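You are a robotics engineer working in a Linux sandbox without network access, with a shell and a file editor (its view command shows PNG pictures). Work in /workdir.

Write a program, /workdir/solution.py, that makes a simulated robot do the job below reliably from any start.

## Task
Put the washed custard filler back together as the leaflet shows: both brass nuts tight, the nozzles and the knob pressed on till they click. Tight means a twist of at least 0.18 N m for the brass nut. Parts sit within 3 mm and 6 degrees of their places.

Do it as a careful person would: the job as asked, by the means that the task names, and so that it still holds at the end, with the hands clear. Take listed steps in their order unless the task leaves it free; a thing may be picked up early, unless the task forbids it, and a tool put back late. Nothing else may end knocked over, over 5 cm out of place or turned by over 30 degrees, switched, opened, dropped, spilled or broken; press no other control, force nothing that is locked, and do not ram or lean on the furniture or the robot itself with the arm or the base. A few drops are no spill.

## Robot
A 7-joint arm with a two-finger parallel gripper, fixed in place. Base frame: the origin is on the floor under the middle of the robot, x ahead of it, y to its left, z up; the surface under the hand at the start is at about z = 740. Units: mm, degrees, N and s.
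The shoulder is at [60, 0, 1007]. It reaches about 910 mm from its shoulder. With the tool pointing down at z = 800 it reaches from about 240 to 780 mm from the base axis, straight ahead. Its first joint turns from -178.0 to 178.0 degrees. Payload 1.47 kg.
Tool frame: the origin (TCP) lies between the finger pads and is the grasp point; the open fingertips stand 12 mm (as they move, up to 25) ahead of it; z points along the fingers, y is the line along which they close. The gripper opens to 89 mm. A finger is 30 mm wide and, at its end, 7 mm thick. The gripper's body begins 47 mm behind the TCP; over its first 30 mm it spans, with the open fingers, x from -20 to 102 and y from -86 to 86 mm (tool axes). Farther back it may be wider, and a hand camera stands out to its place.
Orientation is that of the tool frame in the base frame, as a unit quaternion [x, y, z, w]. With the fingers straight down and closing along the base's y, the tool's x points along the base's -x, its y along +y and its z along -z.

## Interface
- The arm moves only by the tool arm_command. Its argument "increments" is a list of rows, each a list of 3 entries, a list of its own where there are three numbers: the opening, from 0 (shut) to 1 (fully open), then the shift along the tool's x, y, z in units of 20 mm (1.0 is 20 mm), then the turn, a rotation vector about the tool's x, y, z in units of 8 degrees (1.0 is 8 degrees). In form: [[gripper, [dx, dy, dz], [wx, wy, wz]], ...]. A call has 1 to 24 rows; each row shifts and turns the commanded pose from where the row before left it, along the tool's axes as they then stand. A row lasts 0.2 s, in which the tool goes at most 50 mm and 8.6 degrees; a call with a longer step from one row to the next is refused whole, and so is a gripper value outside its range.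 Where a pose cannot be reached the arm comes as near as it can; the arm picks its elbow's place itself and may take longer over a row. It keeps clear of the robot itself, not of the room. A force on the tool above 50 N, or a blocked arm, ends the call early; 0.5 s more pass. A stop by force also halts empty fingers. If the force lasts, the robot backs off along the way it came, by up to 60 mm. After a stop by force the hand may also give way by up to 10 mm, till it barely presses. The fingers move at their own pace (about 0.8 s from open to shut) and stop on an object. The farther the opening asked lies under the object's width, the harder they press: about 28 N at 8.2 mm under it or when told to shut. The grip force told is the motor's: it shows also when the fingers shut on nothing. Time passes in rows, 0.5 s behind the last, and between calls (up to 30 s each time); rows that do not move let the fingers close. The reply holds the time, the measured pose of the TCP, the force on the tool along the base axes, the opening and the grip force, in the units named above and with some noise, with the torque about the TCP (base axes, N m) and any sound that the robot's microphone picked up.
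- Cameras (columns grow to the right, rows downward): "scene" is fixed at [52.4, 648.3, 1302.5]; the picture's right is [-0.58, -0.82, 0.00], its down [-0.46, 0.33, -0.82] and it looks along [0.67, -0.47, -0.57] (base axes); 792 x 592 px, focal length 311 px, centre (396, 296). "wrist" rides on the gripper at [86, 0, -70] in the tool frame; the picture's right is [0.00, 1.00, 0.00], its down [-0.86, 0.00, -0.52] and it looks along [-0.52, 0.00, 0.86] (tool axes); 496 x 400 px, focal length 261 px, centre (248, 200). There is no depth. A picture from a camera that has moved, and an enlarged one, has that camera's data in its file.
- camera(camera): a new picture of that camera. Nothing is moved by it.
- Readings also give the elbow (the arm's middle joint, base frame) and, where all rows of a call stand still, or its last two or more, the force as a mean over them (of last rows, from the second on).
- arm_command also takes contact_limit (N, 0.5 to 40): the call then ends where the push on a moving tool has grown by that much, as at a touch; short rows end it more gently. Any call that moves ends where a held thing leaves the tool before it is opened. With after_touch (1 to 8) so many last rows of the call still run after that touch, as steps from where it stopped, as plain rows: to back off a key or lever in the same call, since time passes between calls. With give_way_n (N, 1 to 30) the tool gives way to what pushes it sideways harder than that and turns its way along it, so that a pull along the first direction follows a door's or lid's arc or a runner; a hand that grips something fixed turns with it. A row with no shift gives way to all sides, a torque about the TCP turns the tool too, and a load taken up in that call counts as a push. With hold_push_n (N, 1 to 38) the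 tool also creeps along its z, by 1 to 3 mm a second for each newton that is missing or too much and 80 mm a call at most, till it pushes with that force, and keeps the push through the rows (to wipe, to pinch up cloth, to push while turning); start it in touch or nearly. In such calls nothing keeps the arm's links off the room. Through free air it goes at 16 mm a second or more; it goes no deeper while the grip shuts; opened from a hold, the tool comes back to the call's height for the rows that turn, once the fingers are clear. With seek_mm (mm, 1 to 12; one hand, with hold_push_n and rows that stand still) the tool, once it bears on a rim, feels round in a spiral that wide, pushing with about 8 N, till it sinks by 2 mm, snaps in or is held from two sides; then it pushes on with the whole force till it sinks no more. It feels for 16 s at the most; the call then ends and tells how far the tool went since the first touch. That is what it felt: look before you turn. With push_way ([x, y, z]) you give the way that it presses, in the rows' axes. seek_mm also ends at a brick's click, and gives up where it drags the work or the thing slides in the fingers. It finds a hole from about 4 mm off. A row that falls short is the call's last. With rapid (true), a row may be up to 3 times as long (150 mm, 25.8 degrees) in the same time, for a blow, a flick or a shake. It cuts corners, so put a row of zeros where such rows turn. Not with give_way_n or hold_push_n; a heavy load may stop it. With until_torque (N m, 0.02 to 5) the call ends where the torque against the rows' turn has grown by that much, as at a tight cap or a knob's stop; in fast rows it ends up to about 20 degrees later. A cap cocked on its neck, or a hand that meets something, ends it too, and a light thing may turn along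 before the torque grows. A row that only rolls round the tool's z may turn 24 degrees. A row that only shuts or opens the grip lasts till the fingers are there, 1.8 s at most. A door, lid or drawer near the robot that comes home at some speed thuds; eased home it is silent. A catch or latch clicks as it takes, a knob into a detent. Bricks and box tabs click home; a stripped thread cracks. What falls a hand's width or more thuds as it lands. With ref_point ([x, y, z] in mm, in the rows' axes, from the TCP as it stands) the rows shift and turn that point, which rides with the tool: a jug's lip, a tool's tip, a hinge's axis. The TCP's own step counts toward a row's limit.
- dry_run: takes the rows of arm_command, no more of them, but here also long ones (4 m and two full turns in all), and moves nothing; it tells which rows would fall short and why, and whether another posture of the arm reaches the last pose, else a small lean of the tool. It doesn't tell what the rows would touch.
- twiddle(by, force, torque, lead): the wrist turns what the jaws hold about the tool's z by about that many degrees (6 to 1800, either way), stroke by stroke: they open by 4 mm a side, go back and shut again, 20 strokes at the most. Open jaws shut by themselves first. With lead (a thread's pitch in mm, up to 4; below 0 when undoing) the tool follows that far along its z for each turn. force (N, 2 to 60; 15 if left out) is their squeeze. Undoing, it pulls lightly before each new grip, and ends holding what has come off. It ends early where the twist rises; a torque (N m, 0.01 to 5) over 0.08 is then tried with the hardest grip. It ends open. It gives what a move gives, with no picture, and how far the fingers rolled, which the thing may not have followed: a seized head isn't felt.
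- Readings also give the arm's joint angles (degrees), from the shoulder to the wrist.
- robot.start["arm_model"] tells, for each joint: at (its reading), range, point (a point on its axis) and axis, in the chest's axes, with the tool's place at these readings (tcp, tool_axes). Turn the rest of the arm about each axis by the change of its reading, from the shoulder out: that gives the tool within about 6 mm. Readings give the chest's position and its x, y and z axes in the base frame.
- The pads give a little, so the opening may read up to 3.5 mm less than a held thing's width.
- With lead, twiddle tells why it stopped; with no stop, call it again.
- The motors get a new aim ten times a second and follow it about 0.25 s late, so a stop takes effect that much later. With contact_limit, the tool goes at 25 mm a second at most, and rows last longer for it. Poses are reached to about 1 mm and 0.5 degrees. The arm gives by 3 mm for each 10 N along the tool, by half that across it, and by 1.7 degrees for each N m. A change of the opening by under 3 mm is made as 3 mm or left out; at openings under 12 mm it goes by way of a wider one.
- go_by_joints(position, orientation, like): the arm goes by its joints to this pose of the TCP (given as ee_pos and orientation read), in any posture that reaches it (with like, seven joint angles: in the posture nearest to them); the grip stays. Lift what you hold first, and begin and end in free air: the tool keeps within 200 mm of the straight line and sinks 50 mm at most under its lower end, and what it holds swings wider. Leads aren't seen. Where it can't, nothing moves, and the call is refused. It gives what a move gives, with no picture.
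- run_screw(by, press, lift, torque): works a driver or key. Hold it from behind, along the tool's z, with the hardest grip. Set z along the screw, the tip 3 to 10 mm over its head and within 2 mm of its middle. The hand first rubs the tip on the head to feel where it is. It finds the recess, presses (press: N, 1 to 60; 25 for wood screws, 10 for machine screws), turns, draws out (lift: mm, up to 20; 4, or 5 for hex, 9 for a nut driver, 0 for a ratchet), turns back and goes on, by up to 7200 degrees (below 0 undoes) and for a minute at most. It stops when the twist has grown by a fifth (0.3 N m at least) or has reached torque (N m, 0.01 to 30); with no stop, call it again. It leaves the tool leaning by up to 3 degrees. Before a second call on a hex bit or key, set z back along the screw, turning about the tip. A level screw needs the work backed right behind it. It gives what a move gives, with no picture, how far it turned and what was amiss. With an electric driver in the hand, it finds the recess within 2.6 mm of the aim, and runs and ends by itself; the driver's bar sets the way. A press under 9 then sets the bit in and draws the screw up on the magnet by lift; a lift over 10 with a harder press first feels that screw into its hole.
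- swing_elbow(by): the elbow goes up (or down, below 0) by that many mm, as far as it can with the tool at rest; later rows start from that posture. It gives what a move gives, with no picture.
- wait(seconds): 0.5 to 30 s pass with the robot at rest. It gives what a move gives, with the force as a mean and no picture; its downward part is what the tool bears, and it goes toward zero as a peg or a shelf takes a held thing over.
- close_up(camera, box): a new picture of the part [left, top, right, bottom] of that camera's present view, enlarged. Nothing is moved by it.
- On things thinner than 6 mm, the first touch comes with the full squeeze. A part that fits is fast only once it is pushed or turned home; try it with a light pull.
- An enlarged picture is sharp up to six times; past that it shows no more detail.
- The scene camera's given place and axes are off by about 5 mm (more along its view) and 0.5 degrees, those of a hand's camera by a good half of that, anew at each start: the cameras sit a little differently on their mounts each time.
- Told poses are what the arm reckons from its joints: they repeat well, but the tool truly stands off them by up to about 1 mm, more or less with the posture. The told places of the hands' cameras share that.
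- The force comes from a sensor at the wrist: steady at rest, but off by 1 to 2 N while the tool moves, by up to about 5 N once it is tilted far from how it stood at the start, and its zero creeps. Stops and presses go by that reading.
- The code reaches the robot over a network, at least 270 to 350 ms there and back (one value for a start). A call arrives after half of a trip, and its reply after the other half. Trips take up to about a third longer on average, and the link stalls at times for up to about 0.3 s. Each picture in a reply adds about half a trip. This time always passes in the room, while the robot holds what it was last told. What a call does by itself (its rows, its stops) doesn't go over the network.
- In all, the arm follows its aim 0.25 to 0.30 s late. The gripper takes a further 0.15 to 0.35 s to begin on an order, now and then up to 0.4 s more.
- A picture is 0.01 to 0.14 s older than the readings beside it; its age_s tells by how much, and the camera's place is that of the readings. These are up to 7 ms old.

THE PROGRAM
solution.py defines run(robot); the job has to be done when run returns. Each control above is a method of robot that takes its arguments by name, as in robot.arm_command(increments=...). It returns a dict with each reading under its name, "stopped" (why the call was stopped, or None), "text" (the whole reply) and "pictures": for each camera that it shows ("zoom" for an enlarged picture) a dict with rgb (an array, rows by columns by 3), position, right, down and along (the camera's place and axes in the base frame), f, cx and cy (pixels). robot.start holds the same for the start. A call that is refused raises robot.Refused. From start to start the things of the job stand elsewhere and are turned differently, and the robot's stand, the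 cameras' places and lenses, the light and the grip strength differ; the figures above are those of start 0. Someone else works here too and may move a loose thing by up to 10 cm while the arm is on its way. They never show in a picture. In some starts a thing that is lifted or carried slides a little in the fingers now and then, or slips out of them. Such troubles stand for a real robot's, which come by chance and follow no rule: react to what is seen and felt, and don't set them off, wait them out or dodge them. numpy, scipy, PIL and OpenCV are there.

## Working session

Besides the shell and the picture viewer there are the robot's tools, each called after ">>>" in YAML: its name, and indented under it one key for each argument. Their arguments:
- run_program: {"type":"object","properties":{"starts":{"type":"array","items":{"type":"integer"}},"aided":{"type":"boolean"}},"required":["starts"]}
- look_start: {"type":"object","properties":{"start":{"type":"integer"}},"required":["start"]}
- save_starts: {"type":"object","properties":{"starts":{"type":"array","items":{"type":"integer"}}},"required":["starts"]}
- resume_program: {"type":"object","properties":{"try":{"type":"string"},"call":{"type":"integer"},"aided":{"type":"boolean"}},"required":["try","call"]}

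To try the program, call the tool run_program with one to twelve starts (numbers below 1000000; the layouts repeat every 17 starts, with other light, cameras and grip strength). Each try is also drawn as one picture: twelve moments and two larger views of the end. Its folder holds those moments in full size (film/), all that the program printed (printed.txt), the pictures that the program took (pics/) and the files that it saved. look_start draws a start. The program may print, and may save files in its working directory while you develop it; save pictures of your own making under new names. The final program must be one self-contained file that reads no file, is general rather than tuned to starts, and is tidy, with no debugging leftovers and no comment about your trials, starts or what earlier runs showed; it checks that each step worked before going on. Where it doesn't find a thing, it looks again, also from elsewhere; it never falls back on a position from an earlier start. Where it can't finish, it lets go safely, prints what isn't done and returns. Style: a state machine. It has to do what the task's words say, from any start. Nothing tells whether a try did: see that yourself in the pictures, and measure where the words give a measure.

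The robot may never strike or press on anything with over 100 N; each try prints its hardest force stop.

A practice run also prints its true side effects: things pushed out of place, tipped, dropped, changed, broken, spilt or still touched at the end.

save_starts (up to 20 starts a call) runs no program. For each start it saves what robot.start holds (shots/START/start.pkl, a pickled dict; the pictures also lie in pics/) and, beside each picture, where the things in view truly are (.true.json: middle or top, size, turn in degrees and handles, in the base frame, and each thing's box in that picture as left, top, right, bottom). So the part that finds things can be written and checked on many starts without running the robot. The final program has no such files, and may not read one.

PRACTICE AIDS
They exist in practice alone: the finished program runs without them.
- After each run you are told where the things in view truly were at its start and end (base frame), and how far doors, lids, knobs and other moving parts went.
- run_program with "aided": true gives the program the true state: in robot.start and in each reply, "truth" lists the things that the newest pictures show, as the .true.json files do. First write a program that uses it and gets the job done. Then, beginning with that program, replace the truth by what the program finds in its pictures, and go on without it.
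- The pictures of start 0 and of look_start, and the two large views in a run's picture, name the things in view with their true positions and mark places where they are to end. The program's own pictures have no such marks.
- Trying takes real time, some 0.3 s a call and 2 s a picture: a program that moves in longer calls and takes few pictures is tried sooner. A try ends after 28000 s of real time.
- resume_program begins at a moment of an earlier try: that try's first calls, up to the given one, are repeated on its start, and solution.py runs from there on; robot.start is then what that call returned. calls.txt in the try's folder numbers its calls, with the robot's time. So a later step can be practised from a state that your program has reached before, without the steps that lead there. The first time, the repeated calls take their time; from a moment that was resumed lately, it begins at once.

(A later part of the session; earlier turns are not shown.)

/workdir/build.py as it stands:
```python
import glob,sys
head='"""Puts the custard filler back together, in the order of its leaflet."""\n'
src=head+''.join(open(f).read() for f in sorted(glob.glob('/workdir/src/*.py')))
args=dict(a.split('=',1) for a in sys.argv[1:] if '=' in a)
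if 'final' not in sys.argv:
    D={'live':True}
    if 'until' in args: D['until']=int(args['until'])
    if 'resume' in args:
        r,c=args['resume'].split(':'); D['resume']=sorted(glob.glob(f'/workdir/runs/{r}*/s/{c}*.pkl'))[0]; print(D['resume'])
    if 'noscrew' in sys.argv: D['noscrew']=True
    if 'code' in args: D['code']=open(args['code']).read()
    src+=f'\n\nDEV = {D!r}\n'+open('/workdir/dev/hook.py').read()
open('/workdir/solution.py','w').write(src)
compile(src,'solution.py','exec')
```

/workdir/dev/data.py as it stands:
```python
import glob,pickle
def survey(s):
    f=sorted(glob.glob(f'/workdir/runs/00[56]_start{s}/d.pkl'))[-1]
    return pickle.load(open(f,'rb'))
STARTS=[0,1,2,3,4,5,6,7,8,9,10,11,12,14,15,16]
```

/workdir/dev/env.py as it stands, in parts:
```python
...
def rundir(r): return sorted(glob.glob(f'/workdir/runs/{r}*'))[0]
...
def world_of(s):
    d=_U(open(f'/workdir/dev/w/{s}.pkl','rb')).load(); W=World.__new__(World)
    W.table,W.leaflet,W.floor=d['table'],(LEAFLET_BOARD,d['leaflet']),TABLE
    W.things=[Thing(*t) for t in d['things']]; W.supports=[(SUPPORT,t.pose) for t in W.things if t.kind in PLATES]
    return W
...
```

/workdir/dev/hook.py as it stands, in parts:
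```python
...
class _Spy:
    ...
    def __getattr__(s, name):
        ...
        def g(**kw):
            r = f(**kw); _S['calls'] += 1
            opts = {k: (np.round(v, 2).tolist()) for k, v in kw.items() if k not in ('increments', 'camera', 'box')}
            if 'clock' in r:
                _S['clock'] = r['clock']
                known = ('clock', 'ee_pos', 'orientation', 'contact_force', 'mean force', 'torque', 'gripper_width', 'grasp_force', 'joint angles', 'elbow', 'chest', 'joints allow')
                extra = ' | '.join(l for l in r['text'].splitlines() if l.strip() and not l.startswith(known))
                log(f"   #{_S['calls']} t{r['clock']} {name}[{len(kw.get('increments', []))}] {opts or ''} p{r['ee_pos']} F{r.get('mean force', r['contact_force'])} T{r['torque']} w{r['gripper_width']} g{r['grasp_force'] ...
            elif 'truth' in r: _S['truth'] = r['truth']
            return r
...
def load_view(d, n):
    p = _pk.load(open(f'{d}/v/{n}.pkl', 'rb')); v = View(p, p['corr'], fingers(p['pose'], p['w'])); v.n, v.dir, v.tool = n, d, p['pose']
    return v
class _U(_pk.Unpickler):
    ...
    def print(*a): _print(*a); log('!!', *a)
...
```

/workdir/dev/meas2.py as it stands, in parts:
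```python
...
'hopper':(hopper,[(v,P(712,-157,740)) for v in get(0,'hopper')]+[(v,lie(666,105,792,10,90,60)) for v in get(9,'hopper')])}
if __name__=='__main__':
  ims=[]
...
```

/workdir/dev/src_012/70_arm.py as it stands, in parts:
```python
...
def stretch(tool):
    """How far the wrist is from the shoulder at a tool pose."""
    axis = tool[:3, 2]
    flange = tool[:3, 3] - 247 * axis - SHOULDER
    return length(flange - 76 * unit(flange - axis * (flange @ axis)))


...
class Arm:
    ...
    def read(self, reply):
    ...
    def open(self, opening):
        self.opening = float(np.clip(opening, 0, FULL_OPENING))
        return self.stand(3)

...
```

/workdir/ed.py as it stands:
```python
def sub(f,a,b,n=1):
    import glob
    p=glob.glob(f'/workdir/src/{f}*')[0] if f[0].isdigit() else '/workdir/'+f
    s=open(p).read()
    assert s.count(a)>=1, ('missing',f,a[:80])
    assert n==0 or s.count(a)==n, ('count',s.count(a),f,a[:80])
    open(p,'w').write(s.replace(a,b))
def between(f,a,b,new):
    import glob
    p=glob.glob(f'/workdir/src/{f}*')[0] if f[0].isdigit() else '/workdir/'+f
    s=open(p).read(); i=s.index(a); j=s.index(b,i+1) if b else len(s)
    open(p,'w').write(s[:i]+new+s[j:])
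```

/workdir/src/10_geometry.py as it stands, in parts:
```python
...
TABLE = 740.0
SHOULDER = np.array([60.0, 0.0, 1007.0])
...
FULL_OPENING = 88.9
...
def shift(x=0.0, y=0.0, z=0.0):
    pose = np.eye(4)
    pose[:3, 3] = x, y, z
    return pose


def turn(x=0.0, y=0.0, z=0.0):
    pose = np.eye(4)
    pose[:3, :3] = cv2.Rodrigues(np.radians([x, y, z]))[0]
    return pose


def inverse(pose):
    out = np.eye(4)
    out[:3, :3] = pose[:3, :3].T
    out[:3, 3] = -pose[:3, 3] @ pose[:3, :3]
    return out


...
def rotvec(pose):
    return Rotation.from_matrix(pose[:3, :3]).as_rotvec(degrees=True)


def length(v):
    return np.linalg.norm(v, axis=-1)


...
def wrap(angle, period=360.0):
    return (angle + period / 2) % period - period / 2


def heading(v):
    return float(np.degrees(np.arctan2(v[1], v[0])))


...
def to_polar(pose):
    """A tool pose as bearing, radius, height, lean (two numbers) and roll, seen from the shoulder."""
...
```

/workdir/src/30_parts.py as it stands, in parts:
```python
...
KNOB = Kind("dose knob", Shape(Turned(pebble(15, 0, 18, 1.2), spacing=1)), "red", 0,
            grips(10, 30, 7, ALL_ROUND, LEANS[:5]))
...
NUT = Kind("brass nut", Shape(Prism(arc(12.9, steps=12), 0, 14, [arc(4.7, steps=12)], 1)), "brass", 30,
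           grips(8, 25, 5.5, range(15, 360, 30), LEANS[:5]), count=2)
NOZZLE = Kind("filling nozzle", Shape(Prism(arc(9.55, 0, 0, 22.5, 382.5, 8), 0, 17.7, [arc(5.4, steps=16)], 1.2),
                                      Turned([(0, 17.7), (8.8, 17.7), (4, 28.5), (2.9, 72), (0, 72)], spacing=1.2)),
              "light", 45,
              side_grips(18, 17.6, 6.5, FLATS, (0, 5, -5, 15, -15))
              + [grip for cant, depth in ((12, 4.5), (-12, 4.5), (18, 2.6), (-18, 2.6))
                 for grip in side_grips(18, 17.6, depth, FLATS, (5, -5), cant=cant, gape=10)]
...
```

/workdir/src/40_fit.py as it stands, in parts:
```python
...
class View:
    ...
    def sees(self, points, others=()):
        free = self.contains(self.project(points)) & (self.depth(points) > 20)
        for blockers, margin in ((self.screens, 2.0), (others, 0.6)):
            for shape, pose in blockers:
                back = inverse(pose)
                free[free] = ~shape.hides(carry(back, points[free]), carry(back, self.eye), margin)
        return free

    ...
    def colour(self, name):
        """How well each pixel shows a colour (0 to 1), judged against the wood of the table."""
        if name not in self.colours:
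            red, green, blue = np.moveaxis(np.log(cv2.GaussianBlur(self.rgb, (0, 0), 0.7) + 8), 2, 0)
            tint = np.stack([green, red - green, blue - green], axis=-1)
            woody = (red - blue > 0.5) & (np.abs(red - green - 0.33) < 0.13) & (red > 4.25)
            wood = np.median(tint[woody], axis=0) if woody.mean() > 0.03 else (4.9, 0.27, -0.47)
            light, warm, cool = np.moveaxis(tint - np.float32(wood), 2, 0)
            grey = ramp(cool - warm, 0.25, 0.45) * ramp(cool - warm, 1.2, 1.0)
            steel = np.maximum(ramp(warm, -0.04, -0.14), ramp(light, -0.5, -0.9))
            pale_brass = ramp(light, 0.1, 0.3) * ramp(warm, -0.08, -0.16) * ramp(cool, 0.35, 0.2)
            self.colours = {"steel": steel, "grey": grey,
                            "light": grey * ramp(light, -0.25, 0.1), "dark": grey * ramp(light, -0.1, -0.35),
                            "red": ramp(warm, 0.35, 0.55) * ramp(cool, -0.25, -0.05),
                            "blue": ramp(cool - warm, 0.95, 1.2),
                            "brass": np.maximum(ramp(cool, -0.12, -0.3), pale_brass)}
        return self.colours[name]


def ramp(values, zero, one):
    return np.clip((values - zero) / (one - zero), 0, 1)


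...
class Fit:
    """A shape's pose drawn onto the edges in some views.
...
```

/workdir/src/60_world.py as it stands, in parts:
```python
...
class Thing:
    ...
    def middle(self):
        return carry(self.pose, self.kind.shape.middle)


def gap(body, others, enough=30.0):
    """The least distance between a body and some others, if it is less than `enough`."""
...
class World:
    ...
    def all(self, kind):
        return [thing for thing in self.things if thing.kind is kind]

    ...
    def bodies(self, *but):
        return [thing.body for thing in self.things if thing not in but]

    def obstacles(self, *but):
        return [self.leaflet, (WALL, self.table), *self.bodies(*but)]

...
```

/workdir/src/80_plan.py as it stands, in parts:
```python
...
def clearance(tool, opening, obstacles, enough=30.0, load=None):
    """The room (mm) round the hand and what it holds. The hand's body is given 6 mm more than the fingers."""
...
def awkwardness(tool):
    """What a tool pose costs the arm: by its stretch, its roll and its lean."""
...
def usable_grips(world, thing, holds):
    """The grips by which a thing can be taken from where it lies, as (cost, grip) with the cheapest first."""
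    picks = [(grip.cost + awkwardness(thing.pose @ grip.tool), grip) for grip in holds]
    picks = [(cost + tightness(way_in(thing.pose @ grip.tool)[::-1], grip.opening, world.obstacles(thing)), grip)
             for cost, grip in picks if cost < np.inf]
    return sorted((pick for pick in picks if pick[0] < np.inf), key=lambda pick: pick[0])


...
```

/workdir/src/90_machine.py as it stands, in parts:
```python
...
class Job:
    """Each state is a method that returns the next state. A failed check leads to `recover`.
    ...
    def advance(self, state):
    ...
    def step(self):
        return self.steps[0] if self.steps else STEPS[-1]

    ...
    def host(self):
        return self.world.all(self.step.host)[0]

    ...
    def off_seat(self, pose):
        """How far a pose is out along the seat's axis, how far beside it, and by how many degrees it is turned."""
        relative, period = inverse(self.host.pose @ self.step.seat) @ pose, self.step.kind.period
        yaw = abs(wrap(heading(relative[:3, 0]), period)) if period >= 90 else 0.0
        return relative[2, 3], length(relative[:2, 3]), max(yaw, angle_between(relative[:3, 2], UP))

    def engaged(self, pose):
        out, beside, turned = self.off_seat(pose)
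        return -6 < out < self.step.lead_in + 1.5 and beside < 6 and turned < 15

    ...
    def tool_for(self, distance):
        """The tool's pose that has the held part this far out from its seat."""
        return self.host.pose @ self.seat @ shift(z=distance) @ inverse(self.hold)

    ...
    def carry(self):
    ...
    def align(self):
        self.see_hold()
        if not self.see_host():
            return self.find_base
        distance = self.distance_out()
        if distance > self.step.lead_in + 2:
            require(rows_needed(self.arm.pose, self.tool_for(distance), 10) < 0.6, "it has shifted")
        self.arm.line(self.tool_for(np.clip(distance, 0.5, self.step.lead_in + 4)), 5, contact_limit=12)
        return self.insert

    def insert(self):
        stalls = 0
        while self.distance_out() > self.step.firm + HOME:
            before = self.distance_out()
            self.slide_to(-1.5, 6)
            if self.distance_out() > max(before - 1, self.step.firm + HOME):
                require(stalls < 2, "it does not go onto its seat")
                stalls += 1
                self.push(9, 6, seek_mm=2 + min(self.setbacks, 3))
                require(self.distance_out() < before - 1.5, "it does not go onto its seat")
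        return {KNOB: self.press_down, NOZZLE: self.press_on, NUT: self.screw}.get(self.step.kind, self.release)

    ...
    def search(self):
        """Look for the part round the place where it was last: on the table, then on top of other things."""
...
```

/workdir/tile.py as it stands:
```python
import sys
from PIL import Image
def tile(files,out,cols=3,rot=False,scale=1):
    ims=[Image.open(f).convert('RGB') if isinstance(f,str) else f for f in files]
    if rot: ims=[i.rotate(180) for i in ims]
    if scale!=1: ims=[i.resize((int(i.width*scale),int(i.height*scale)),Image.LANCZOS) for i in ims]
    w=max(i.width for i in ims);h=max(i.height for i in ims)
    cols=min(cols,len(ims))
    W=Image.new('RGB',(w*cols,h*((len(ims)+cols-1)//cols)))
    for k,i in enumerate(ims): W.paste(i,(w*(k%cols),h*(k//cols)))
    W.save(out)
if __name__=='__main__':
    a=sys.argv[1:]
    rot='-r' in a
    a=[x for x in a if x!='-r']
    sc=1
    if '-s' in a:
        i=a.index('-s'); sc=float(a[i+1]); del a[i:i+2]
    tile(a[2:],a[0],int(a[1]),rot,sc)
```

```bash
cd /workdir && sed -n 64,73p dev/src_012/40_fit.py; cat dev/env.py; cat src/20_solids.py | head -185
```

```text
            wood = np.median(tint[woody], axis=0) if woody.mean() > 0.03 else (4.9, 0.27, -0.47)
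            light, warm, cool = np.moveaxis(tint - np.float32(wood), 2, 0)
            grey = ramp(cool - warm, 0.25, 0.45) * ramp(cool - warm, 1.2, 1.0)
            other = np.maximum(ramp(np.hypot(1.5 * warm, cool), 0.12, 0.3), ramp(light, -0.5, -0.9))
            pale_brass = ramp(light, 0.1, 0.3) * ramp(warm, -0.08, -0.16) * ramp(cool, 0.35, 0.2)
            self.colours = {"wood": 1 - other, "other": other, "grey": grey,
                            "light": grey * ramp(light, -0.25, 0.1), "dark": grey * ramp(light, -0.1, -0.35),
                            "red": ramp(warm, 0.35, 0.55) * ramp(cool, -0.25, -0.05),
                            "blue": ramp(cool - warm, 0.95, 1.2),
                            "brass": np.maximum(ramp(cool, -0.12, -0.3), pale_brass)}
import glob,pickle,json,sys,time
sys.path.insert(0,'/workdir')
for f in sorted(glob.glob('/workdir/src/*.py')): exec(compile(open(f).read(),f,'exec'))
DEV={}
exec(compile(open('/workdir/dev/hook.py').read(),'hook','exec'))
from PIL import Image
from tile import tile
np.set_printoptions(precision=2,suppress=True,linewidth=200)
exec(open('/workdir/dev/data.py').read())
def mkview(d,corr=np.eye(4)): return View(d,corr,fingers(d['pose'],d['w']) if 'pose' in d else ())
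def draw(view,shape,pose,sc=2,others=(),gamma=0.7,im=None):
    if im is None: im=cv2.resize((255*(view.rgb/255)**gamma).astype('u1'),None,fx=sc,fy=sc,interpolation=cv2.INTER_CUBIC)
    else: im=np.array(im)
    t=Trace(view,shape,pose,others)
    if len(t.edges):
        t.scan(pose,1); g,w=t.match(pose,0.4)
        for p,k in zip(t.pixels,w): cv2.circle(im,tuple(np.round(((p+.5)*sc-.5)*16).astype(int).tolist()),14,(0,255,0) if k>0.4 else (255,0,255),-1,cv2.LINE_AA,4)
    return Image.fromarray(im)
def rundir(r): return sorted(glob.glob(f'/workdir/runs/{r}*'))[0]
def job_at(r,c): return load_job(sorted(glob.glob(f'{rundir(r)}/s/{c}*.pkl'))[0])
def world_of(s):
    d=_U(open(f'/workdir/dev/w/{s}.pkl','rb')).load(); W=World.__new__(World)
    W.table,W.leaflet,W.floor=d['table'],(LEAFLET_BOARD,d['leaflet']),TABLE
    W.things=[Thing(*t) for t in d['things']]; W.supports=[(SUPPORT,t.pose) for t in W.things if t.kind in PLATES]
    return W
def birdseye(views,W,h=752,cell=1.25,half=(560,300)):
    x,y=np.meshgrid(np.arange(-half[0],half[0],cell),np.arange(half[1],-half[1],-cell)); P=carry(W.table,np.stack([x,y,0*x],-1)); P[...,2]=h
    tot=0;ws=1e-9
    for v in views:
        px=v.project(P); w=(sample(v.open_area(),px)>0.99)*((v.eye[2]-h)/length(P-v.eye))**60+0.
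        tot=tot+w[...,None]*sample(v.rgb,px); ws=ws+w
    ws=ws-1e-9+1e-300
    im=(255*(tot/ws[...,None]/255)**0.7).astype('u1').copy()
    for t in W.things:
        p=carry(inverse(W.table)@t.pose,t.kind.shape.skin); c=np.stack([(p[:,0]+half[0])/cell,(half[1]-p[:,1])/cell],1)
        cv2.polylines(im,[cv2.convexHull(c.astype(np.int32))],True,(0,255,0),1)
    r=carry(inverse(W.table),SHOULDER); cv2.putText(im,f'robot {r[0]:.0f} {r[1]:.0f}',(5,15),0,0.5,(255,255,0))
    return Image.fromarray(im)

# ---------------------------------------------------------------- solid models

def arc(radius, x=0.0, y=0.0, start=0.0, end=360.0, steps=48):
    angles = np.radians(np.linspace(start, end, steps, endpoint=abs(end - start) < 360))
    return np.stack([x + radius * np.cos(angles), y + radius * np.sin(angles)], axis=1)


def rectangle(x0, x1, y0, y1, corner=0.0, steps=7):
    corners = np.array([(x1, y1), (x0, y1), (x0, y0), (x1, y0)], float)
    if not corner:
        return corners
    centres = corners - corner * np.array([(1, 1), (-1, 1), (-1, -1), (1, -1)])
    return np.vstack([arc(corner, *c, 90 * i, 90 * i + 90, steps) for i, c in enumerate(centres)])


def side_normals(loop):
    sides = np.roll(loop, -1, axis=0) - loop
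    return unit(np.stack([sides[:, 1], -sides[:, 0]], axis=1))


def walk(loop, spacing):
    """Evenly spaced points round a closed outline, with the outward normals."""
    sides = np.roll(loop, -1, axis=0) - loop
    ends = np.cumsum(length(sides))
    at = fractions(ends[-1], spacing, 12) * ends[-1]
    side = np.searchsorted(ends, at)
    return loop[side] + sides[side] + unit(sides[side]) * (at - ends[side])[:, None], side_normals(loop)[side]


def fractions(span, spacing, least=1):
    count = max(least, int(round(span / spacing)))
    return (np.arange(count) + 0.5) / count


def with_z(xy, z):
    xy = np.atleast_2d(xy)
    return np.column_stack([xy, np.broadcast_to(z, len(xy))])


def edge_rows(points, tangents, normals_a, normals_b):
    return np.stack(np.broadcast_arrays(points, tangents, normals_a, normals_b), axis=1)


class Section:
    """Signed distance to a flat figure whose outline runs anticlockwise and whose holes run clockwise."""
    CELL, BORDER = 0.25, 20.0

    def __init__(self, loops):
        self.origin = loops[0].min(axis=0) - self.BORDER
        self.cells = np.ceil((np.ptp(loops[0], axis=0) + 2 * self.BORDER) / self.CELL).astype(int)
        inside = np.zeros(self.cells[::-1], np.uint8)
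        cv2.fillPoly(inside, [np.round((p - self.origin) / self.CELL).astype(np.int32) for p in loops], 1)
        outward, inward = (cv2.distanceTransform(m, cv2.DIST_L2, 5) for m in (1 - inside, inside))
        self.field = (outward - inward + inside) * self.CELL

    def distance(self, xy):
        cell = (xy - self.origin) / self.CELL
        within = np.clip(cell, 0, self.cells - 1)
        index = (within + 0.5).astype(int)
        return self.field[index[..., 1], index[..., 0]] + length(cell - within) * self.CELL


class Prism:
    """A flat figure drawn out along z. An edge row holds a point, the tangent and both face normals."""

    def __init__(self, outline, z0, z1, holes=(), spacing=2.0):
        loops = [np.asarray(outline, float)] + [hole[::-1] for hole in holes]
        self.section = Section(loops)
        self.low, self.high = np.append(loops[0].min(axis=0), z0), np.append(loops[0].max(axis=0), z1)
        rows = []
        for loop in loops:
            points, normals = walk(loop, spacing)
            normals = with_z(normals, 0)
            rows += [edge_rows(with_z(points, z), np.cross(UP, normals), normals, cap)
                     for z, cap in ((z0, -UP), (z1, UP))]
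            faces = with_z(side_normals(loop), 0)
            rows += [edge_rows(with_z(loop, z0 + (z1 - z0) * f), UP, faces, np.roll(faces, 1, axis=0))
                     for f in fractions(z1 - z0, spacing)]
        self.edges = np.concatenate(rows)

    def distance(self, points):
        height = np.maximum(self.low[2] - points[..., 2], points[..., 2] - self.high[2])
        return np.maximum(self.section.distance(points[..., :2]), height)


class Turned:
    """A (radius, z) profile swept round a vertical axis, or round a rectangular core of half sizes `core`."""

    def __init__(self, profile, centre=(0, 0), core=(0, 0), spacing=2.0):
        profile = np.asarray(profile, float)
        self.centre, self.core = np.array(centre, float), np.array(core, float)
        self.section = Section([np.where(profile[:, :1] > 0, profile, profile - (5, 0))])
        self.low = np.append(self.centre - self.core - profile[:, 0].max(), profile[:, 1].min())
        self.high = np.append(self.centre + self.core + profile[:, 0].max(), profile[:, 1].max())
        slopes = side_normals(profile)
        spokes, before, after = (arc(1, start=a, end=a + 360, steps=72) for a in (2.5, 0, 5))
        rows = []
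        for i, (radius, z) in enumerate(profile):
            step = profile[(i + 1) % len(profile)] - profile[i]
            if radius > 0:
                (x0, y0), (x1, y1) = self.centre - self.core - radius, self.centre + self.core + radius
                points, out = walk(rectangle(x0, x1, y0, y1, radius, 25), spacing)
                faces = [with_z(out * s[0], s[1]) for s in (slopes[i - 1], slopes[i])]
                rows.append(edge_rows(with_z(points, z), np.cross(UP, with_z(out, 0)), *faces))
            if radius > 0 and abs(step[1]) > 0.9:
                for f in fractions(length(step), spacing):
                    r, h = profile[i] + f * step
                    points = with_z(self.centre + np.sign(spokes) * self.core + spokes * r, h)
                    faces = [with_z(out * slopes[i, 0], slopes[i, 1]) for out in (before, after)]
                    rows.append(edge_rows(points, unit(with_z(spokes * step[0], step[1])), *faces))
        self.edges = np.concatenate(rows)

    def distance(self, points):
        radius = length(np.maximum(np.abs(points[..., :2] - self.centre) - self.core, 0))
        return self.section.distance(np.stack([radius, points[..., 2]], axis=-1))


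class Moved:
    """A solid set at another pose."""

    def __init__(self, solid, pose):
        self.solid, self.back = solid, inverse(pose)
        self.edges = solid.edges @ pose[:3, :3].T
        self.edges[:, 0] += pose[:3, 3]
        corners = carry(pose, box_corners(solid))
        self.low, self.high = corners.min(axis=0), corners.max(axis=0)

    def distance(self, points):
        return self.solid.distance(carry(self.back, points))


def box_corners(body):
    return np.stack(np.meshgrid(*zip(body.low, body.high)), axis=-1).reshape(-1, 3)


class Shape:
    """A rigid body made of solids."""

    def __init__(self, *solids):
        self.solids = solids
        self.low = np.min([s.low for s in solids], axis=0)
        self.high = np.max([s.high for s in solids], axis=0)
        self.middle = (self.low + self.high) / 2
        edges = np.concatenate([s.edges for s in solids])
        self.edges = edges[self.distance(edges[:, 0]) > -0.4]
        self.sharp = np.sum(self.edges[:, 2] * self.edges[:, 3], axis=1) < 0.85
        points = self.edges[:, 0]
        self.radius = length(points - self.middle).max()
        self.skin = points[np.unique(np.round(points / 5), axis=0, return_index=True)[1]]

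    def distance(self, points):
        return np.min([s.distance(points) for s in self.solids], axis=0)

    def hides(self, points, eye, margin=-0.2):
        """Which of the points this body hides from the eye (all in the body's frame)."""
        hidden = np.zeros(len(points), bool)
        reach = length(eye - points)
        rays = unit(eye - points) + 1e-9
        for solid in self.solids:
            a, b = (solid.low - margin - points) / rays, (solid.high + margin - points) / rays
            near = np.maximum(np.minimum(a, b).max(axis=1), 0.8)
            far = np.minimum(np.maximum(a, b).min(axis=1), reach)
            test = np.flatnonzero((near < far) & ~hidden)
            if len(test):
                span = (far - near)[test, None]
                along = near[test, None] + span * fractions(min(span.max(), 90), 1.5, 3)
                samples = points[test, None] + along[..., None] * rays[test, None]
                hidden[test] = solid.distance(samples).min(axis=1) < margin
        return hidden

    def contours(self, eye):
        """The edge rows seen from the eye, and which of them are silhouettes."""
        facing = np.einsum("nk,nfk->nf", eye - self.edges[:, 0], self.edges[:, 2:]) > 0
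        silhouette = facing[:, 0] != facing[:, 1]
        index = np.flatnonzero(silhouette | (self.sharp & facing[:, 0]))
        index = index[~self.hides(self.edges[index, 0], eye)]
        return self.edges[index], silhouette[index]
```

```bash
cd /workdir && cat > /tmp/e.py <<'E'
from ed import *
sub('40','''            self.colours = {"steel": steel, "grey": grey,
''','''            bare = np.minimum(ramp(np.hypot(1.5 * warm, cool), 0.3, 0.12), ramp(light, -0.9, -0.5))
            self.colours = {"wood": bare, "steel": steel, "grey": grey,
''')
E
PYTHONPATH=. python3 /tmp/e.py; ls -d runs/012*; cat > dev/t_replay.py <<'E'
"""Replays the survey part (sweep, calibrate, take_stock, choose) on recorded views."""
exec(open('/workdir/dev/env.py').read())
import re
for r in sys.argv[1:]:
    d=rundir(r); s=int(d.split('start')[1]); ns=sorted(int(f.split('/')[-1][:-4]) for f in glob.glob(d+'/v/*.pkl'))
    class R:
        class Refused(Exception): pass
        start=pickle.load(open(f'/workdir/shots/{s%17}/start.pkl','rb'))
    job=Job(R()); it=iter(ns)
    job.travel=lambda g: None
    def look(*a):
        v=load_view(d,next(it)); v.pose=v.told@job.arm.correction; return v
    job.arm.look=look
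    st=job.sweep; t=time.time()
    while st.__name__ not in('approach','recover'): st=job.advance(st)
    print(r,st.__name__,round(time.time()-t),[(t.kind.name[-6:],t.middle.round().astype(int).tolist()) for t in job.world.things])
E
python3 dev/t_replay.py $(ls -d runs/012* | sed 's/runs.//')
```

```text
runs/012_start13
runs/012_start19
runs/012_start25
runs/012_start32
012_start13 approach 29 [('r base', [370, 415, 810]), ('ousing', [234, 562, 753]), ('gasket', [87, 663, 756]), (' plate', [681, 216, 770]), (' plate', [33, 590, 760]), ('er lid', [597, 26, 758]), (' cover', [104, 731, 767]), ('p tray', [531, 158, 751]), ('e knob', [443, 296, 750]), ('hopper', [621, 408, 801]), (' stand', [547, 315, 751]), (' rotor', [211, 346, 752]), (' rotor', [199, 439, 752]), ('ss nut', [304, 258, 748]), ('ss nut', [34, 460, 748]), ('nozzle', [469, 244, 748]), ('nozzle', [375, 193, 748])]
012_start19 approach 28 [('r base', [545, -30, 809]), ('ousing', [607, 151, 753]), ('gasket', [494, 324, 755]), (' plate', [655, -391, 770]), (' plate', [404, 330, 761]), ('er lid', [463, -424, 757]), (' cover', [594, 356, 764]), ('p tray', [470, -311, 750]), ('e knob', [396, -52, 749]), ('hopper', [776, -198, 800]), (' stand', [611, -214, 750]), (' rotor', [425, 106, 751]), (' rotor', [407, 166, 751]), ('ss nut', [409, 0, 747]), ('ss nut', [487, 195, 747]), ('nozzle', [444, -153, 747]), ('nozzle', [463, -223, 747])]
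012_start25 approach 39 [('r base', [409, 349, 809]), ('ousing', [293, 527, 752]), ('gasket', [105, 596, 755]), (' plate', [769, 163, 770]), (' plate', [49, 526, 759]), ('er lid', [583, 21, 758]), (' cover', [162, 665, 767]), ('p tray', [501, 101, 750]), ('e knob', [574, 439, 749]), (' stand', [600, 275, 750]), (' rotor', [248, 389, 752]), (' rotor', [174, 476, 751]), ('ss nut', [228, 308, 747]), ('ss nut', [340, 201, 747]), ('nozzle', [474, 159, 748]), ('nozzle', [419, 169, 748]), ('hopper', [745, 338, 792])]
012_start32 approach 28 [('r base', [404, 303, 810]), ('ousing', [295, 467, 753]), ('gasket', [129, 554, 752]), (' plate', [781, 90, 770]), (' plate', [63, 491, 760]), ('er lid', [614, -64, 758]), (' cover', [194, 617, 763]), ('p tray', [527, 67, 751]), ('e knob', [252, 345, 750]), ('hopper', [686, 310, 801]), (' stand', [583, 210, 751]), (' rotor', [211, 281, 752]), (' rotor', [258, 209, 752]), ('ss nut', [190, 390, 748]), ('ss nut', [154, 319, 748]), ('nozzle', [449, 148, 748]), ('nozzle', [444, 69, 748])]
```

```bash
cd /workdir && cat > dev/t_fake.py <<'E'
"""Logic test: kinematic fake robot, oracle vision, random troubles.  t_fake.py LAYOUT SEED TROUBLE"""
exec(open('/workdir/dev/env.py').read())
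import traceback
cv2.setNumThreads(1)
def trial(L,seed,trouble,verbose=False):
    rng=np.random.default_rng(seed); W=world_of(L); TW=world_of(L); true=TW.things
    S=dict(held=None,hold=None,calls=0,pics=0,notes=[],state='')
    class R:
        class Refused(Exception): pass
        start=pickle.load(open(f'/workdir/shots/{L}/start.pkl','rb'))
        def reply(s,stop=None,text=''):
            S['calls']+=1
            return dict(ee_pos=s.pose[:3,3].tolist(),orientation=Rotation.from_matrix(s.pose[:3,:3]).as_quat().tolist(),gripper_width=s.w,stopped=stop,text=text,contact_force=[0,0,0],**{'joint angles':[0]*6+[-s.roll]})
        def drop(s):
            t=S['held']; S['held']=None; tumble(t,t.middle,40)
        def arm_command(s,increments,contact_limit=None,hold_push_n=None,**k):
            assert 1<=len(increments)<=24
            for g,d,w in increments:
                assert 0<=g<=1 and length(np.array(d))*20<=50 and (length(np.array(w))*8<=8.6 or (abs(w[0])+abs(w[1])+length(np.array(d))<1e-9 and abs(w[2])*8<=24)),(g,d,w)
                new=s.pose@shift(*np.array(d)*20)@turn(*np.array(w)*8)
                if S['held'] is not None and contact_limit and job.engaged(new@S['hold']) and job.off_seat(new@S['hold'])[0]<min(job.step.firm,job.off_seat(s.pose@S['hold'])[0]):
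                    ax=(job.host.pose@job.seat)[:3,2]; s.pose=shift(*ax*(job.step.firm-job.off_seat(new@S['hold'])[0]))@new; S['held'].pose=s.pose@S['hold']
                    return s.reply('touch')
                s.pose=new; s.roll+=wrap(to_polar(new)[5]-s.roll)
                if abs(s.roll)>178: note('roll %.0f'%s.roll)
                if stretch(new)>645: note('stretch')
                want=g*FULL_OPENING
                if S['held'] is not None:
                    S['held'].pose=s.pose@S['hold']
                    if want>s.w: S['held']=None; s.w=want
                    elif S['state'] in('lift','carry') and rng.random()<trouble*0.02:
                        note('DROP'); s.drop(); s.w=0; return s.reply('the held thing left the tool')
                elif want<1 and s.w>1 and job.grip and S['state']!='press_down':
                    t=min(TW.all(job.thing.kind),key=lambda t:length(t.middle-job.thing.middle))
                    if length(t.middle-job.thing.middle)<5: S['held']=t; S['hold']=job.grip.hold.copy(); s.w=job.grip.width-0.5
                    else: s.w=0
                else: s.w=want
                if job.thing and S['state']!='press_down':
                    me=S['held'] or min(TW.all(job.thing.kind),key=lambda t:length(t.middle-job.thing.middle))
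                    c=clearance(s.pose,s.w,TW.obstacles(me),3,(me.kind.shape,S['hold']) if S['held'] is not None and S['state'] in('carry','find_base') else None)
                    if c<-0.5: note('bump %.0f'%c)
            text=''
            if hold_push_n and hold_push_n>=10 and job.step.kind in(KNOB,NOZZLE):
                text='heard: snap\n'
                if S['held'] is not None: s.pose=job.tool_for(0); S['held'].pose=s.pose@S['hold']
            return s.reply(None,text)
        def twiddle(s,**k):
            t=min(TW.all(NUT),key=lambda t:length(t.middle-s.pose[:3,3])); t.pose=job.host.pose@job.seat
            return s.reply('the twist at the wrist rose to the torque asked for')
        def wait(s,**k): return s.reply()
    def note(m):
        m=f"{job.step.kind.name[-6:]}/{S['state']}:{m}"
        if not S['notes'] or S['notes'][-1].split(' ')[:-1]!=m.split(' ')[:-1] or ' ' not in m: S['notes'].append(m)
    def tumble(t,at,r):
        old=t.pose
        for i in range(400):
            a=rng.uniform(0,6.3); d=rng.uniform(0.2,1)*(r+i/2)
            t.pose=shift(at[0]+d*np.cos(a),at[1]+d*np.sin(a),TABLE)@turn(z=rng.uniform(0,360))@t.kind.rests[rng.integers(len(t.kind.rests))]
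            if gap(t.body,TW.obstacles(t)+TW.supports)>10 and (np.abs(carry(inverse(TW.table),t.middle)[:2])<(470,250)).all() and length(t.middle[:2])<800: return
        t.pose=old
    r=R(); job=Job(r); r.pose=job.arm.pose.copy(); r.w=88.9; r.roll=job.arm.roll; job.world=W
    def look(*a):
        S['pics']+=1; v=copy.copy(job.arm.lens); v.pose=r.pose@v.pose; v.screens=[]; return v
    job.arm.look=look
    def fit(self,views,shape,guess,spread,reach=5,*a):
        self.pose,self.score,self.traces=guess,0.1,[1]
        for t in true:
            if t.kind.shape is shape:
                sp=t.kind.spins if t.kind.period else [turn(z=heading((inverse(t.pose)@guess)[:3,0]))]
                p=min((t.pose@x for x in sp),key=lambda p:length(rotvec(inverse(p)@guess)))
                if length(carry(p,shape.skin)-carry(guess,shape.skin)).max()<2*reach: self.pose,self.score=p,0.7
    Fit.__init__=fit
    def find(w,views,kind):
        for t in TW.all(kind):
            if all(length(t.middle-k.middle)>8 for k in w.all(kind)) and any(v.sees(t.middle[None])[0] for v in views): return Thing(kind,t.pose.copy(),1)
    World.mosaic=lambda w,v:v; World.spot=find; World.hunt=lambda w,v,k,*a,**kw:find(w,v,k); World.unexplained=lambda *a:[]
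    state=job.choose; out=[]
    globals()['print']=lambda *a: S['notes'].append('<'+' '.join(map(str,a))+'>')
    t0=time.process_time()
    try:
        while state:
            S['state']=state.__name__
            if S['state'] in('approach','pick') and rng.random()<trouble*0.15 and not job.engaged(job.thing.pose):
                t=min(TW.all(job.thing.kind),key=lambda t:length(t.middle-job.thing.middle)); tumble(t,t.middle,100); note('MOVE')
            state=job.advance(state)
    except Exception: S['notes'].append(traceback.format_exc())
    del globals()['print']
    return f"L{L} seed {seed} left {len(job.steps)} calls {S['calls']} pics {S['pics']} cpu {time.process_time()-t0:.0f} :: "+'; '.join(n for n in S['notes'] if verbose or not re.search('MOVE|DROP|not where it was|slipped out|assembled|left the tool',n))
import re
if __name__=='__main__':
    from multiprocessing import Pool
    Ls=eval(sys.argv[1]); seeds=eval(sys.argv[2])
    with Pool(4) as p:
        for o in p.starmap(trial,[(L,s,float(sys.argv[3]),'-v' in sys.argv) for L in Ls for s in seeds],1): print(o)
E
nproc; time python3 dev/t_fake.py "range(17)" "[0]" 0
```

```text
2multiprocessing.pool.RemoteTraceback: 
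"""
Traceback (most recent call last):
  File "/workdir/dev/t_fake.py", line 6, in trial
    rng=np.random.default_rng(seed); W=world_of(L); TW=world_of(L); true=TW.things
                                       ~~~~~~~~^^^
  File "<string>", line 22, in world_of
FileNotFoundError: [Errno 2] No such file or directory: '/workdir/dev/w/13.pkl'
"""

The above exception was the direct cause of the following exception:

Traceback (most recent call last):
  File "/workdir/dev/t_fake.py", line 94, in <module>
    for o in p.starmap(trial,[(L,s,float(sys.argv[3]),'-v' in sys.argv) for L in Ls for s in seeds],1): print(o)
             ~~~~~~~~~^^^^^^^^^^^^^^^^^^^^^^^^^^^^^^^^^^^^^^^^^^^^^^^^^^^^^^^^^^^^^^^^^^^^^^^^^^^^^^^^
FileNotFoundError: [Errno 2] No such file or directory: '/workdir/dev/w/13.pkl'

real	1m48.580s
user	3m24.004s
sys	0m0.199s
```

```bash
cd /workdir && ls dev/w; sed -i 's/Pool(4)/Pool(2)/' dev/t_fake.py; time python3 dev/t_fake.py "[i for i in range(17) if i!=13]" "[0]" 0
```

```text
0.pkl
1.pkl
10.pkl
11.pkl
12.pkl
14.pkl
15.pkl
16.pkl
2.pkl
3.pkl
4.pkl
5.pkl
6.pkl
7.pkl
8.pkl
9.pkl
L0 seed 0 left 0 calls 169 pics 95 cpu 12 :: 
L1 seed 0 left 0 calls 172 pics 95 cpu 13 :: e knob/approach:roll 183
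L2 seed 0 left 0 calls 173 pics 95 cpu 13 :: 
L3 seed 0 left 0 calls 174 pics 95 cpu 11 :: e knob/approach:roll 181
L4 seed 0 left 0 calls 174 pics 95 cpu 12 :: 
L5 seed 0 left 0 calls 170 pics 95 cpu 12 :: 
L6 seed 0 left 0 calls 189 pics 98 cpu 20 :: 
L7 seed 0 left 0 calls 176 pics 95 cpu 11 :: 
L8 seed 0 left 0 calls 190 pics 98 cpu 16 :: 
L9 seed 0 left 0 calls 175 pics 95 cpu 11 :: 
L10 seed 0 left 0 calls 171 pics 95 cpu 13 :: 
L11 seed 0 left 0 calls 172 pics 95 cpu 11 :: 
L12 seed 0 left 0 calls 171 pics 95 cpu 11 :: 
L14 seed 0 left 0 calls 169 pics 95 cpu 12 :: 
L15 seed 0 left 0 calls 172 pics 95 cpu 12 :: 
L16 seed 0 left 0 calls 178 pics 98 cpu 18 :: 
real	1m49.898s
user	3m28.465s
sys	0m0.156s
```

```bash
cd /workdir && time python3 dev/t_fake.py "[0,1,4,6,8,9,11,15]" "[1]" 1
```

```text
L0 seed 1 left 13 calls 100 pics 43 cpu 5 :: <wear plate, choose: there is no way to grip it>; <wear plate, choose: there is no way to grip it>; <wear plate, choose: there is no way to grip it>; <wear plate, choose: there is no way to grip it>; <wear plate, choose: there is no way to grip it>; <wear plate, choose: there is no way to grip it>; <wear plate, choose: there is no way to grip it>; <Not done: wear plate, lobe rotor, lobe rotor, pump housing, pump gasket, pump cover, brass nut, brass nut, filling nozzle, filling nozzle, hopper, follower plate, hopper lid>
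L1 seed 1 left 13 calls 92 pics 38 cpu 4 :: e knob/approach:roll 183; <wear plate, choose: there is no way to grip it>; <wear plate, choose: there is no way to grip it>; <wear plate, choose: there is no way to grip it>; <wear plate, choose: there is no way to grip it>; <wear plate, choose: there is no way to grip it>; <wear plate, choose: there is no way to grip it>; <wear plate, choose: there is no way to grip it>; <wear plate, choose: there is no way to grip it>; <wear plate, choose: there is no way to grip it>; <Not done: wear plate, lobe rotor, lobe rotor, pump housing, pump gasket, pump cover, brass nut, brass nut, filling nozzle, filling nozzle, hopper, follower plate, hopper lid>
L4 seed 1 left 13 calls 107 pics 44 cpu 5 :: <wear plate, choose: there is no way to grip it>; <wear plate, choose: there is no way to grip it>; <wear plate, choose: there is no way to grip it>; <wear plate, choose: there is no way to grip it>; <wear plate, choose: there is no way to grip it>; <wear plate, choose: there is no way to grip it>; <wear plate, choose: there is no way to grip it>; <Not done: wear plate, lobe rotor, lobe rotor, pump housing, pump gasket, pump cover, brass nut, brass nut, filling nozzle, filling nozzle, hopper, follower plate, hopper lid>
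L6 seed 1 left 0 calls 400 pics 197 cpu 62 :: 
L8 seed 1 left 4 calls 290 pics 141 cpu 22 :: <filling nozzle, choose: there is no way to grip it>; <filling nozzle, choose: there is no way to grip it>; <filling nozzle, choose: there is no way to grip it>; <filling nozzle, choose: there is no way to grip it>; <filling nozzle, choose: there is no way to grip it>; <filling nozzle, choose: there is no way to grip it>; <Not done: filling nozzle, hopper, follower plate, hopper lid>
L9 seed 1 left 11 calls 131 pics 62 cpu 7 :: <lobe rotor, choose: there is no way to grip it>; <lobe rotor, choose: there is no way to grip it>; <lobe rotor, choose: there is no way to grip it>; <lobe rotor, choose: there is no way to grip it>; <lobe rotor, choose: there is no way to grip it>; <Not done: lobe rotor, pump housing, pump gasket, pump cover, brass nut, brass nut, filling nozzle, filling nozzle, hopper, follower plate, hopper lid>
L11 seed 1 left 0 calls 249 pics 130 cpu 19 :: 
L15 seed 1 left 0 calls 300 pics 158 cpu 25 :: 
real	1m23.646s
user	2m29.824s
sys	0m0.108s
```

```bash
cd /workdir && cat > /tmp/d.py <<'E'
import sys; sys.argv=['x']; __name__='x'
exec(open('/workdir/dev/t_fake.py').read())
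import builtins
ims=[]
def gu(self):
    W=self.world; t=[t for t in W.all(self.step.kind) if not t.mounted][0]
    builtins.print(t.kind.name,t.middle,carry(inverse(W.table),t.middle),'r',length((t.middle-SHOULDER)[:2]),'gapleaf',gap(t.body,[W.leaflet],200))
    p=usable_grips(W,t,t.kind.grips); builtins.print(' picks',len(p))
    cl=sorted([(round(clearance(t.pose@g.tool,g.opening,W.obstacles(t)),1),round(awkwardness(t.pose@g.tool),1)) for g in t.kind.grips])[::-1][:6]; builtins.print(cl)
    im=np.full((620,1100,3),255,'u1')
    for sh,po in W.obstacles()[:1]+W.bodies():
        q=carry(inverse(W.table)@po,sh.skin); c=np.stack([q[:,0]+550,310-q[:,1]],1)
        cv2.polylines(im,[cv2.convexHull(c.astype(np.int32))],True,(255,0,0) if po is t.pose else (0,0,0),2)
    ims.append(cv2.resize(im,None,fx=.5,fy=.5,interpolation=cv2.INTER_AREA))
Job.give_up=gu
for L in (0,4,8,9): trial(L,1,1)
Image.fromarray(np.vstack([np.hstack(ims[:2]),np.hstack(ims[2:])])).save('/tmp/a.png')
E
python3 /tmp/d.py
```

```text
wear plate [323.59 132.97 743.  ] [-112.89 -248.09    2.99] r 295.2296901876601 gapleaf 200
 picks 0
[(np.float64(-0.2), np.float64(1.2)), (np.float64(-0.2), np.float64(0.5)), (np.float64(-0.5), np.float64(1.0)), (np.float64(-0.5), np.float64(0.8)), (np.float64(-0.5), np.float64(0.8)), (np.float64(-0.5), np.float64(0.4))]
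wear plate [630.93 373.99 743.  ] [97.95 91.07  2.98] r 682.5139501122992 gapleaf 42.329698878361796
 picks 0
[(np.float64(-7.8), np.float64(0.7)), (np.float64(-7.8), np.float64(0.6)), (np.float64(-8.0), np.float64(0.7)), (np.float64(-8.0), np.float64(0.6)), (np.float64(-8.5), np.float64(0.7)), (np.float64(-8.5), np.float64(0.6))]
filling nozzle [479.26 251.13 746.86] [ 130.31 -105.48    6.78] r 488.71873589059555 gapleaf 139.31138327317848
 picks 0
[(0.0, np.float64(2.4)), (0.0, np.float64(2.4)), (0.0, np.float64(2.4)), (0.0, np.float64(2.4)), (0.0, np.float64(2.3)), (0.0, np.float64(2.3))]
lobe rotor [435.75 474.44 751.  ] [-108.5    19.65   10.98] r 605.2095735542716 gapleaf 24.984500885009766
 picks 0
[(np.float64(-3.0), np.float64(1.3)), (np.float64(-3.0), np.float64(1.0)), (np.float64(-3.0), np.float64(0.8)), (np.float64(-3.0), np.float64(0.7)), (np.float64(-3.0), np.float64(0.6)), (np.float64(-3.0), np.float64(0.3))]
```

View /tmp/a.png

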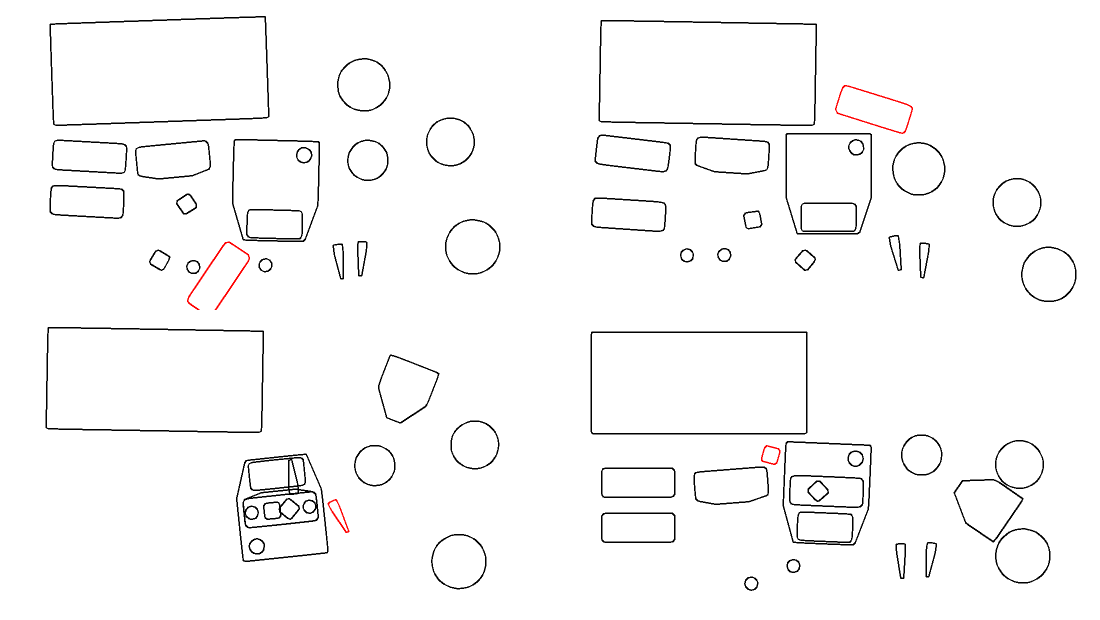

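```bash
cd /workdir && python3 build.py noscrew
```

```text
(no output)
```

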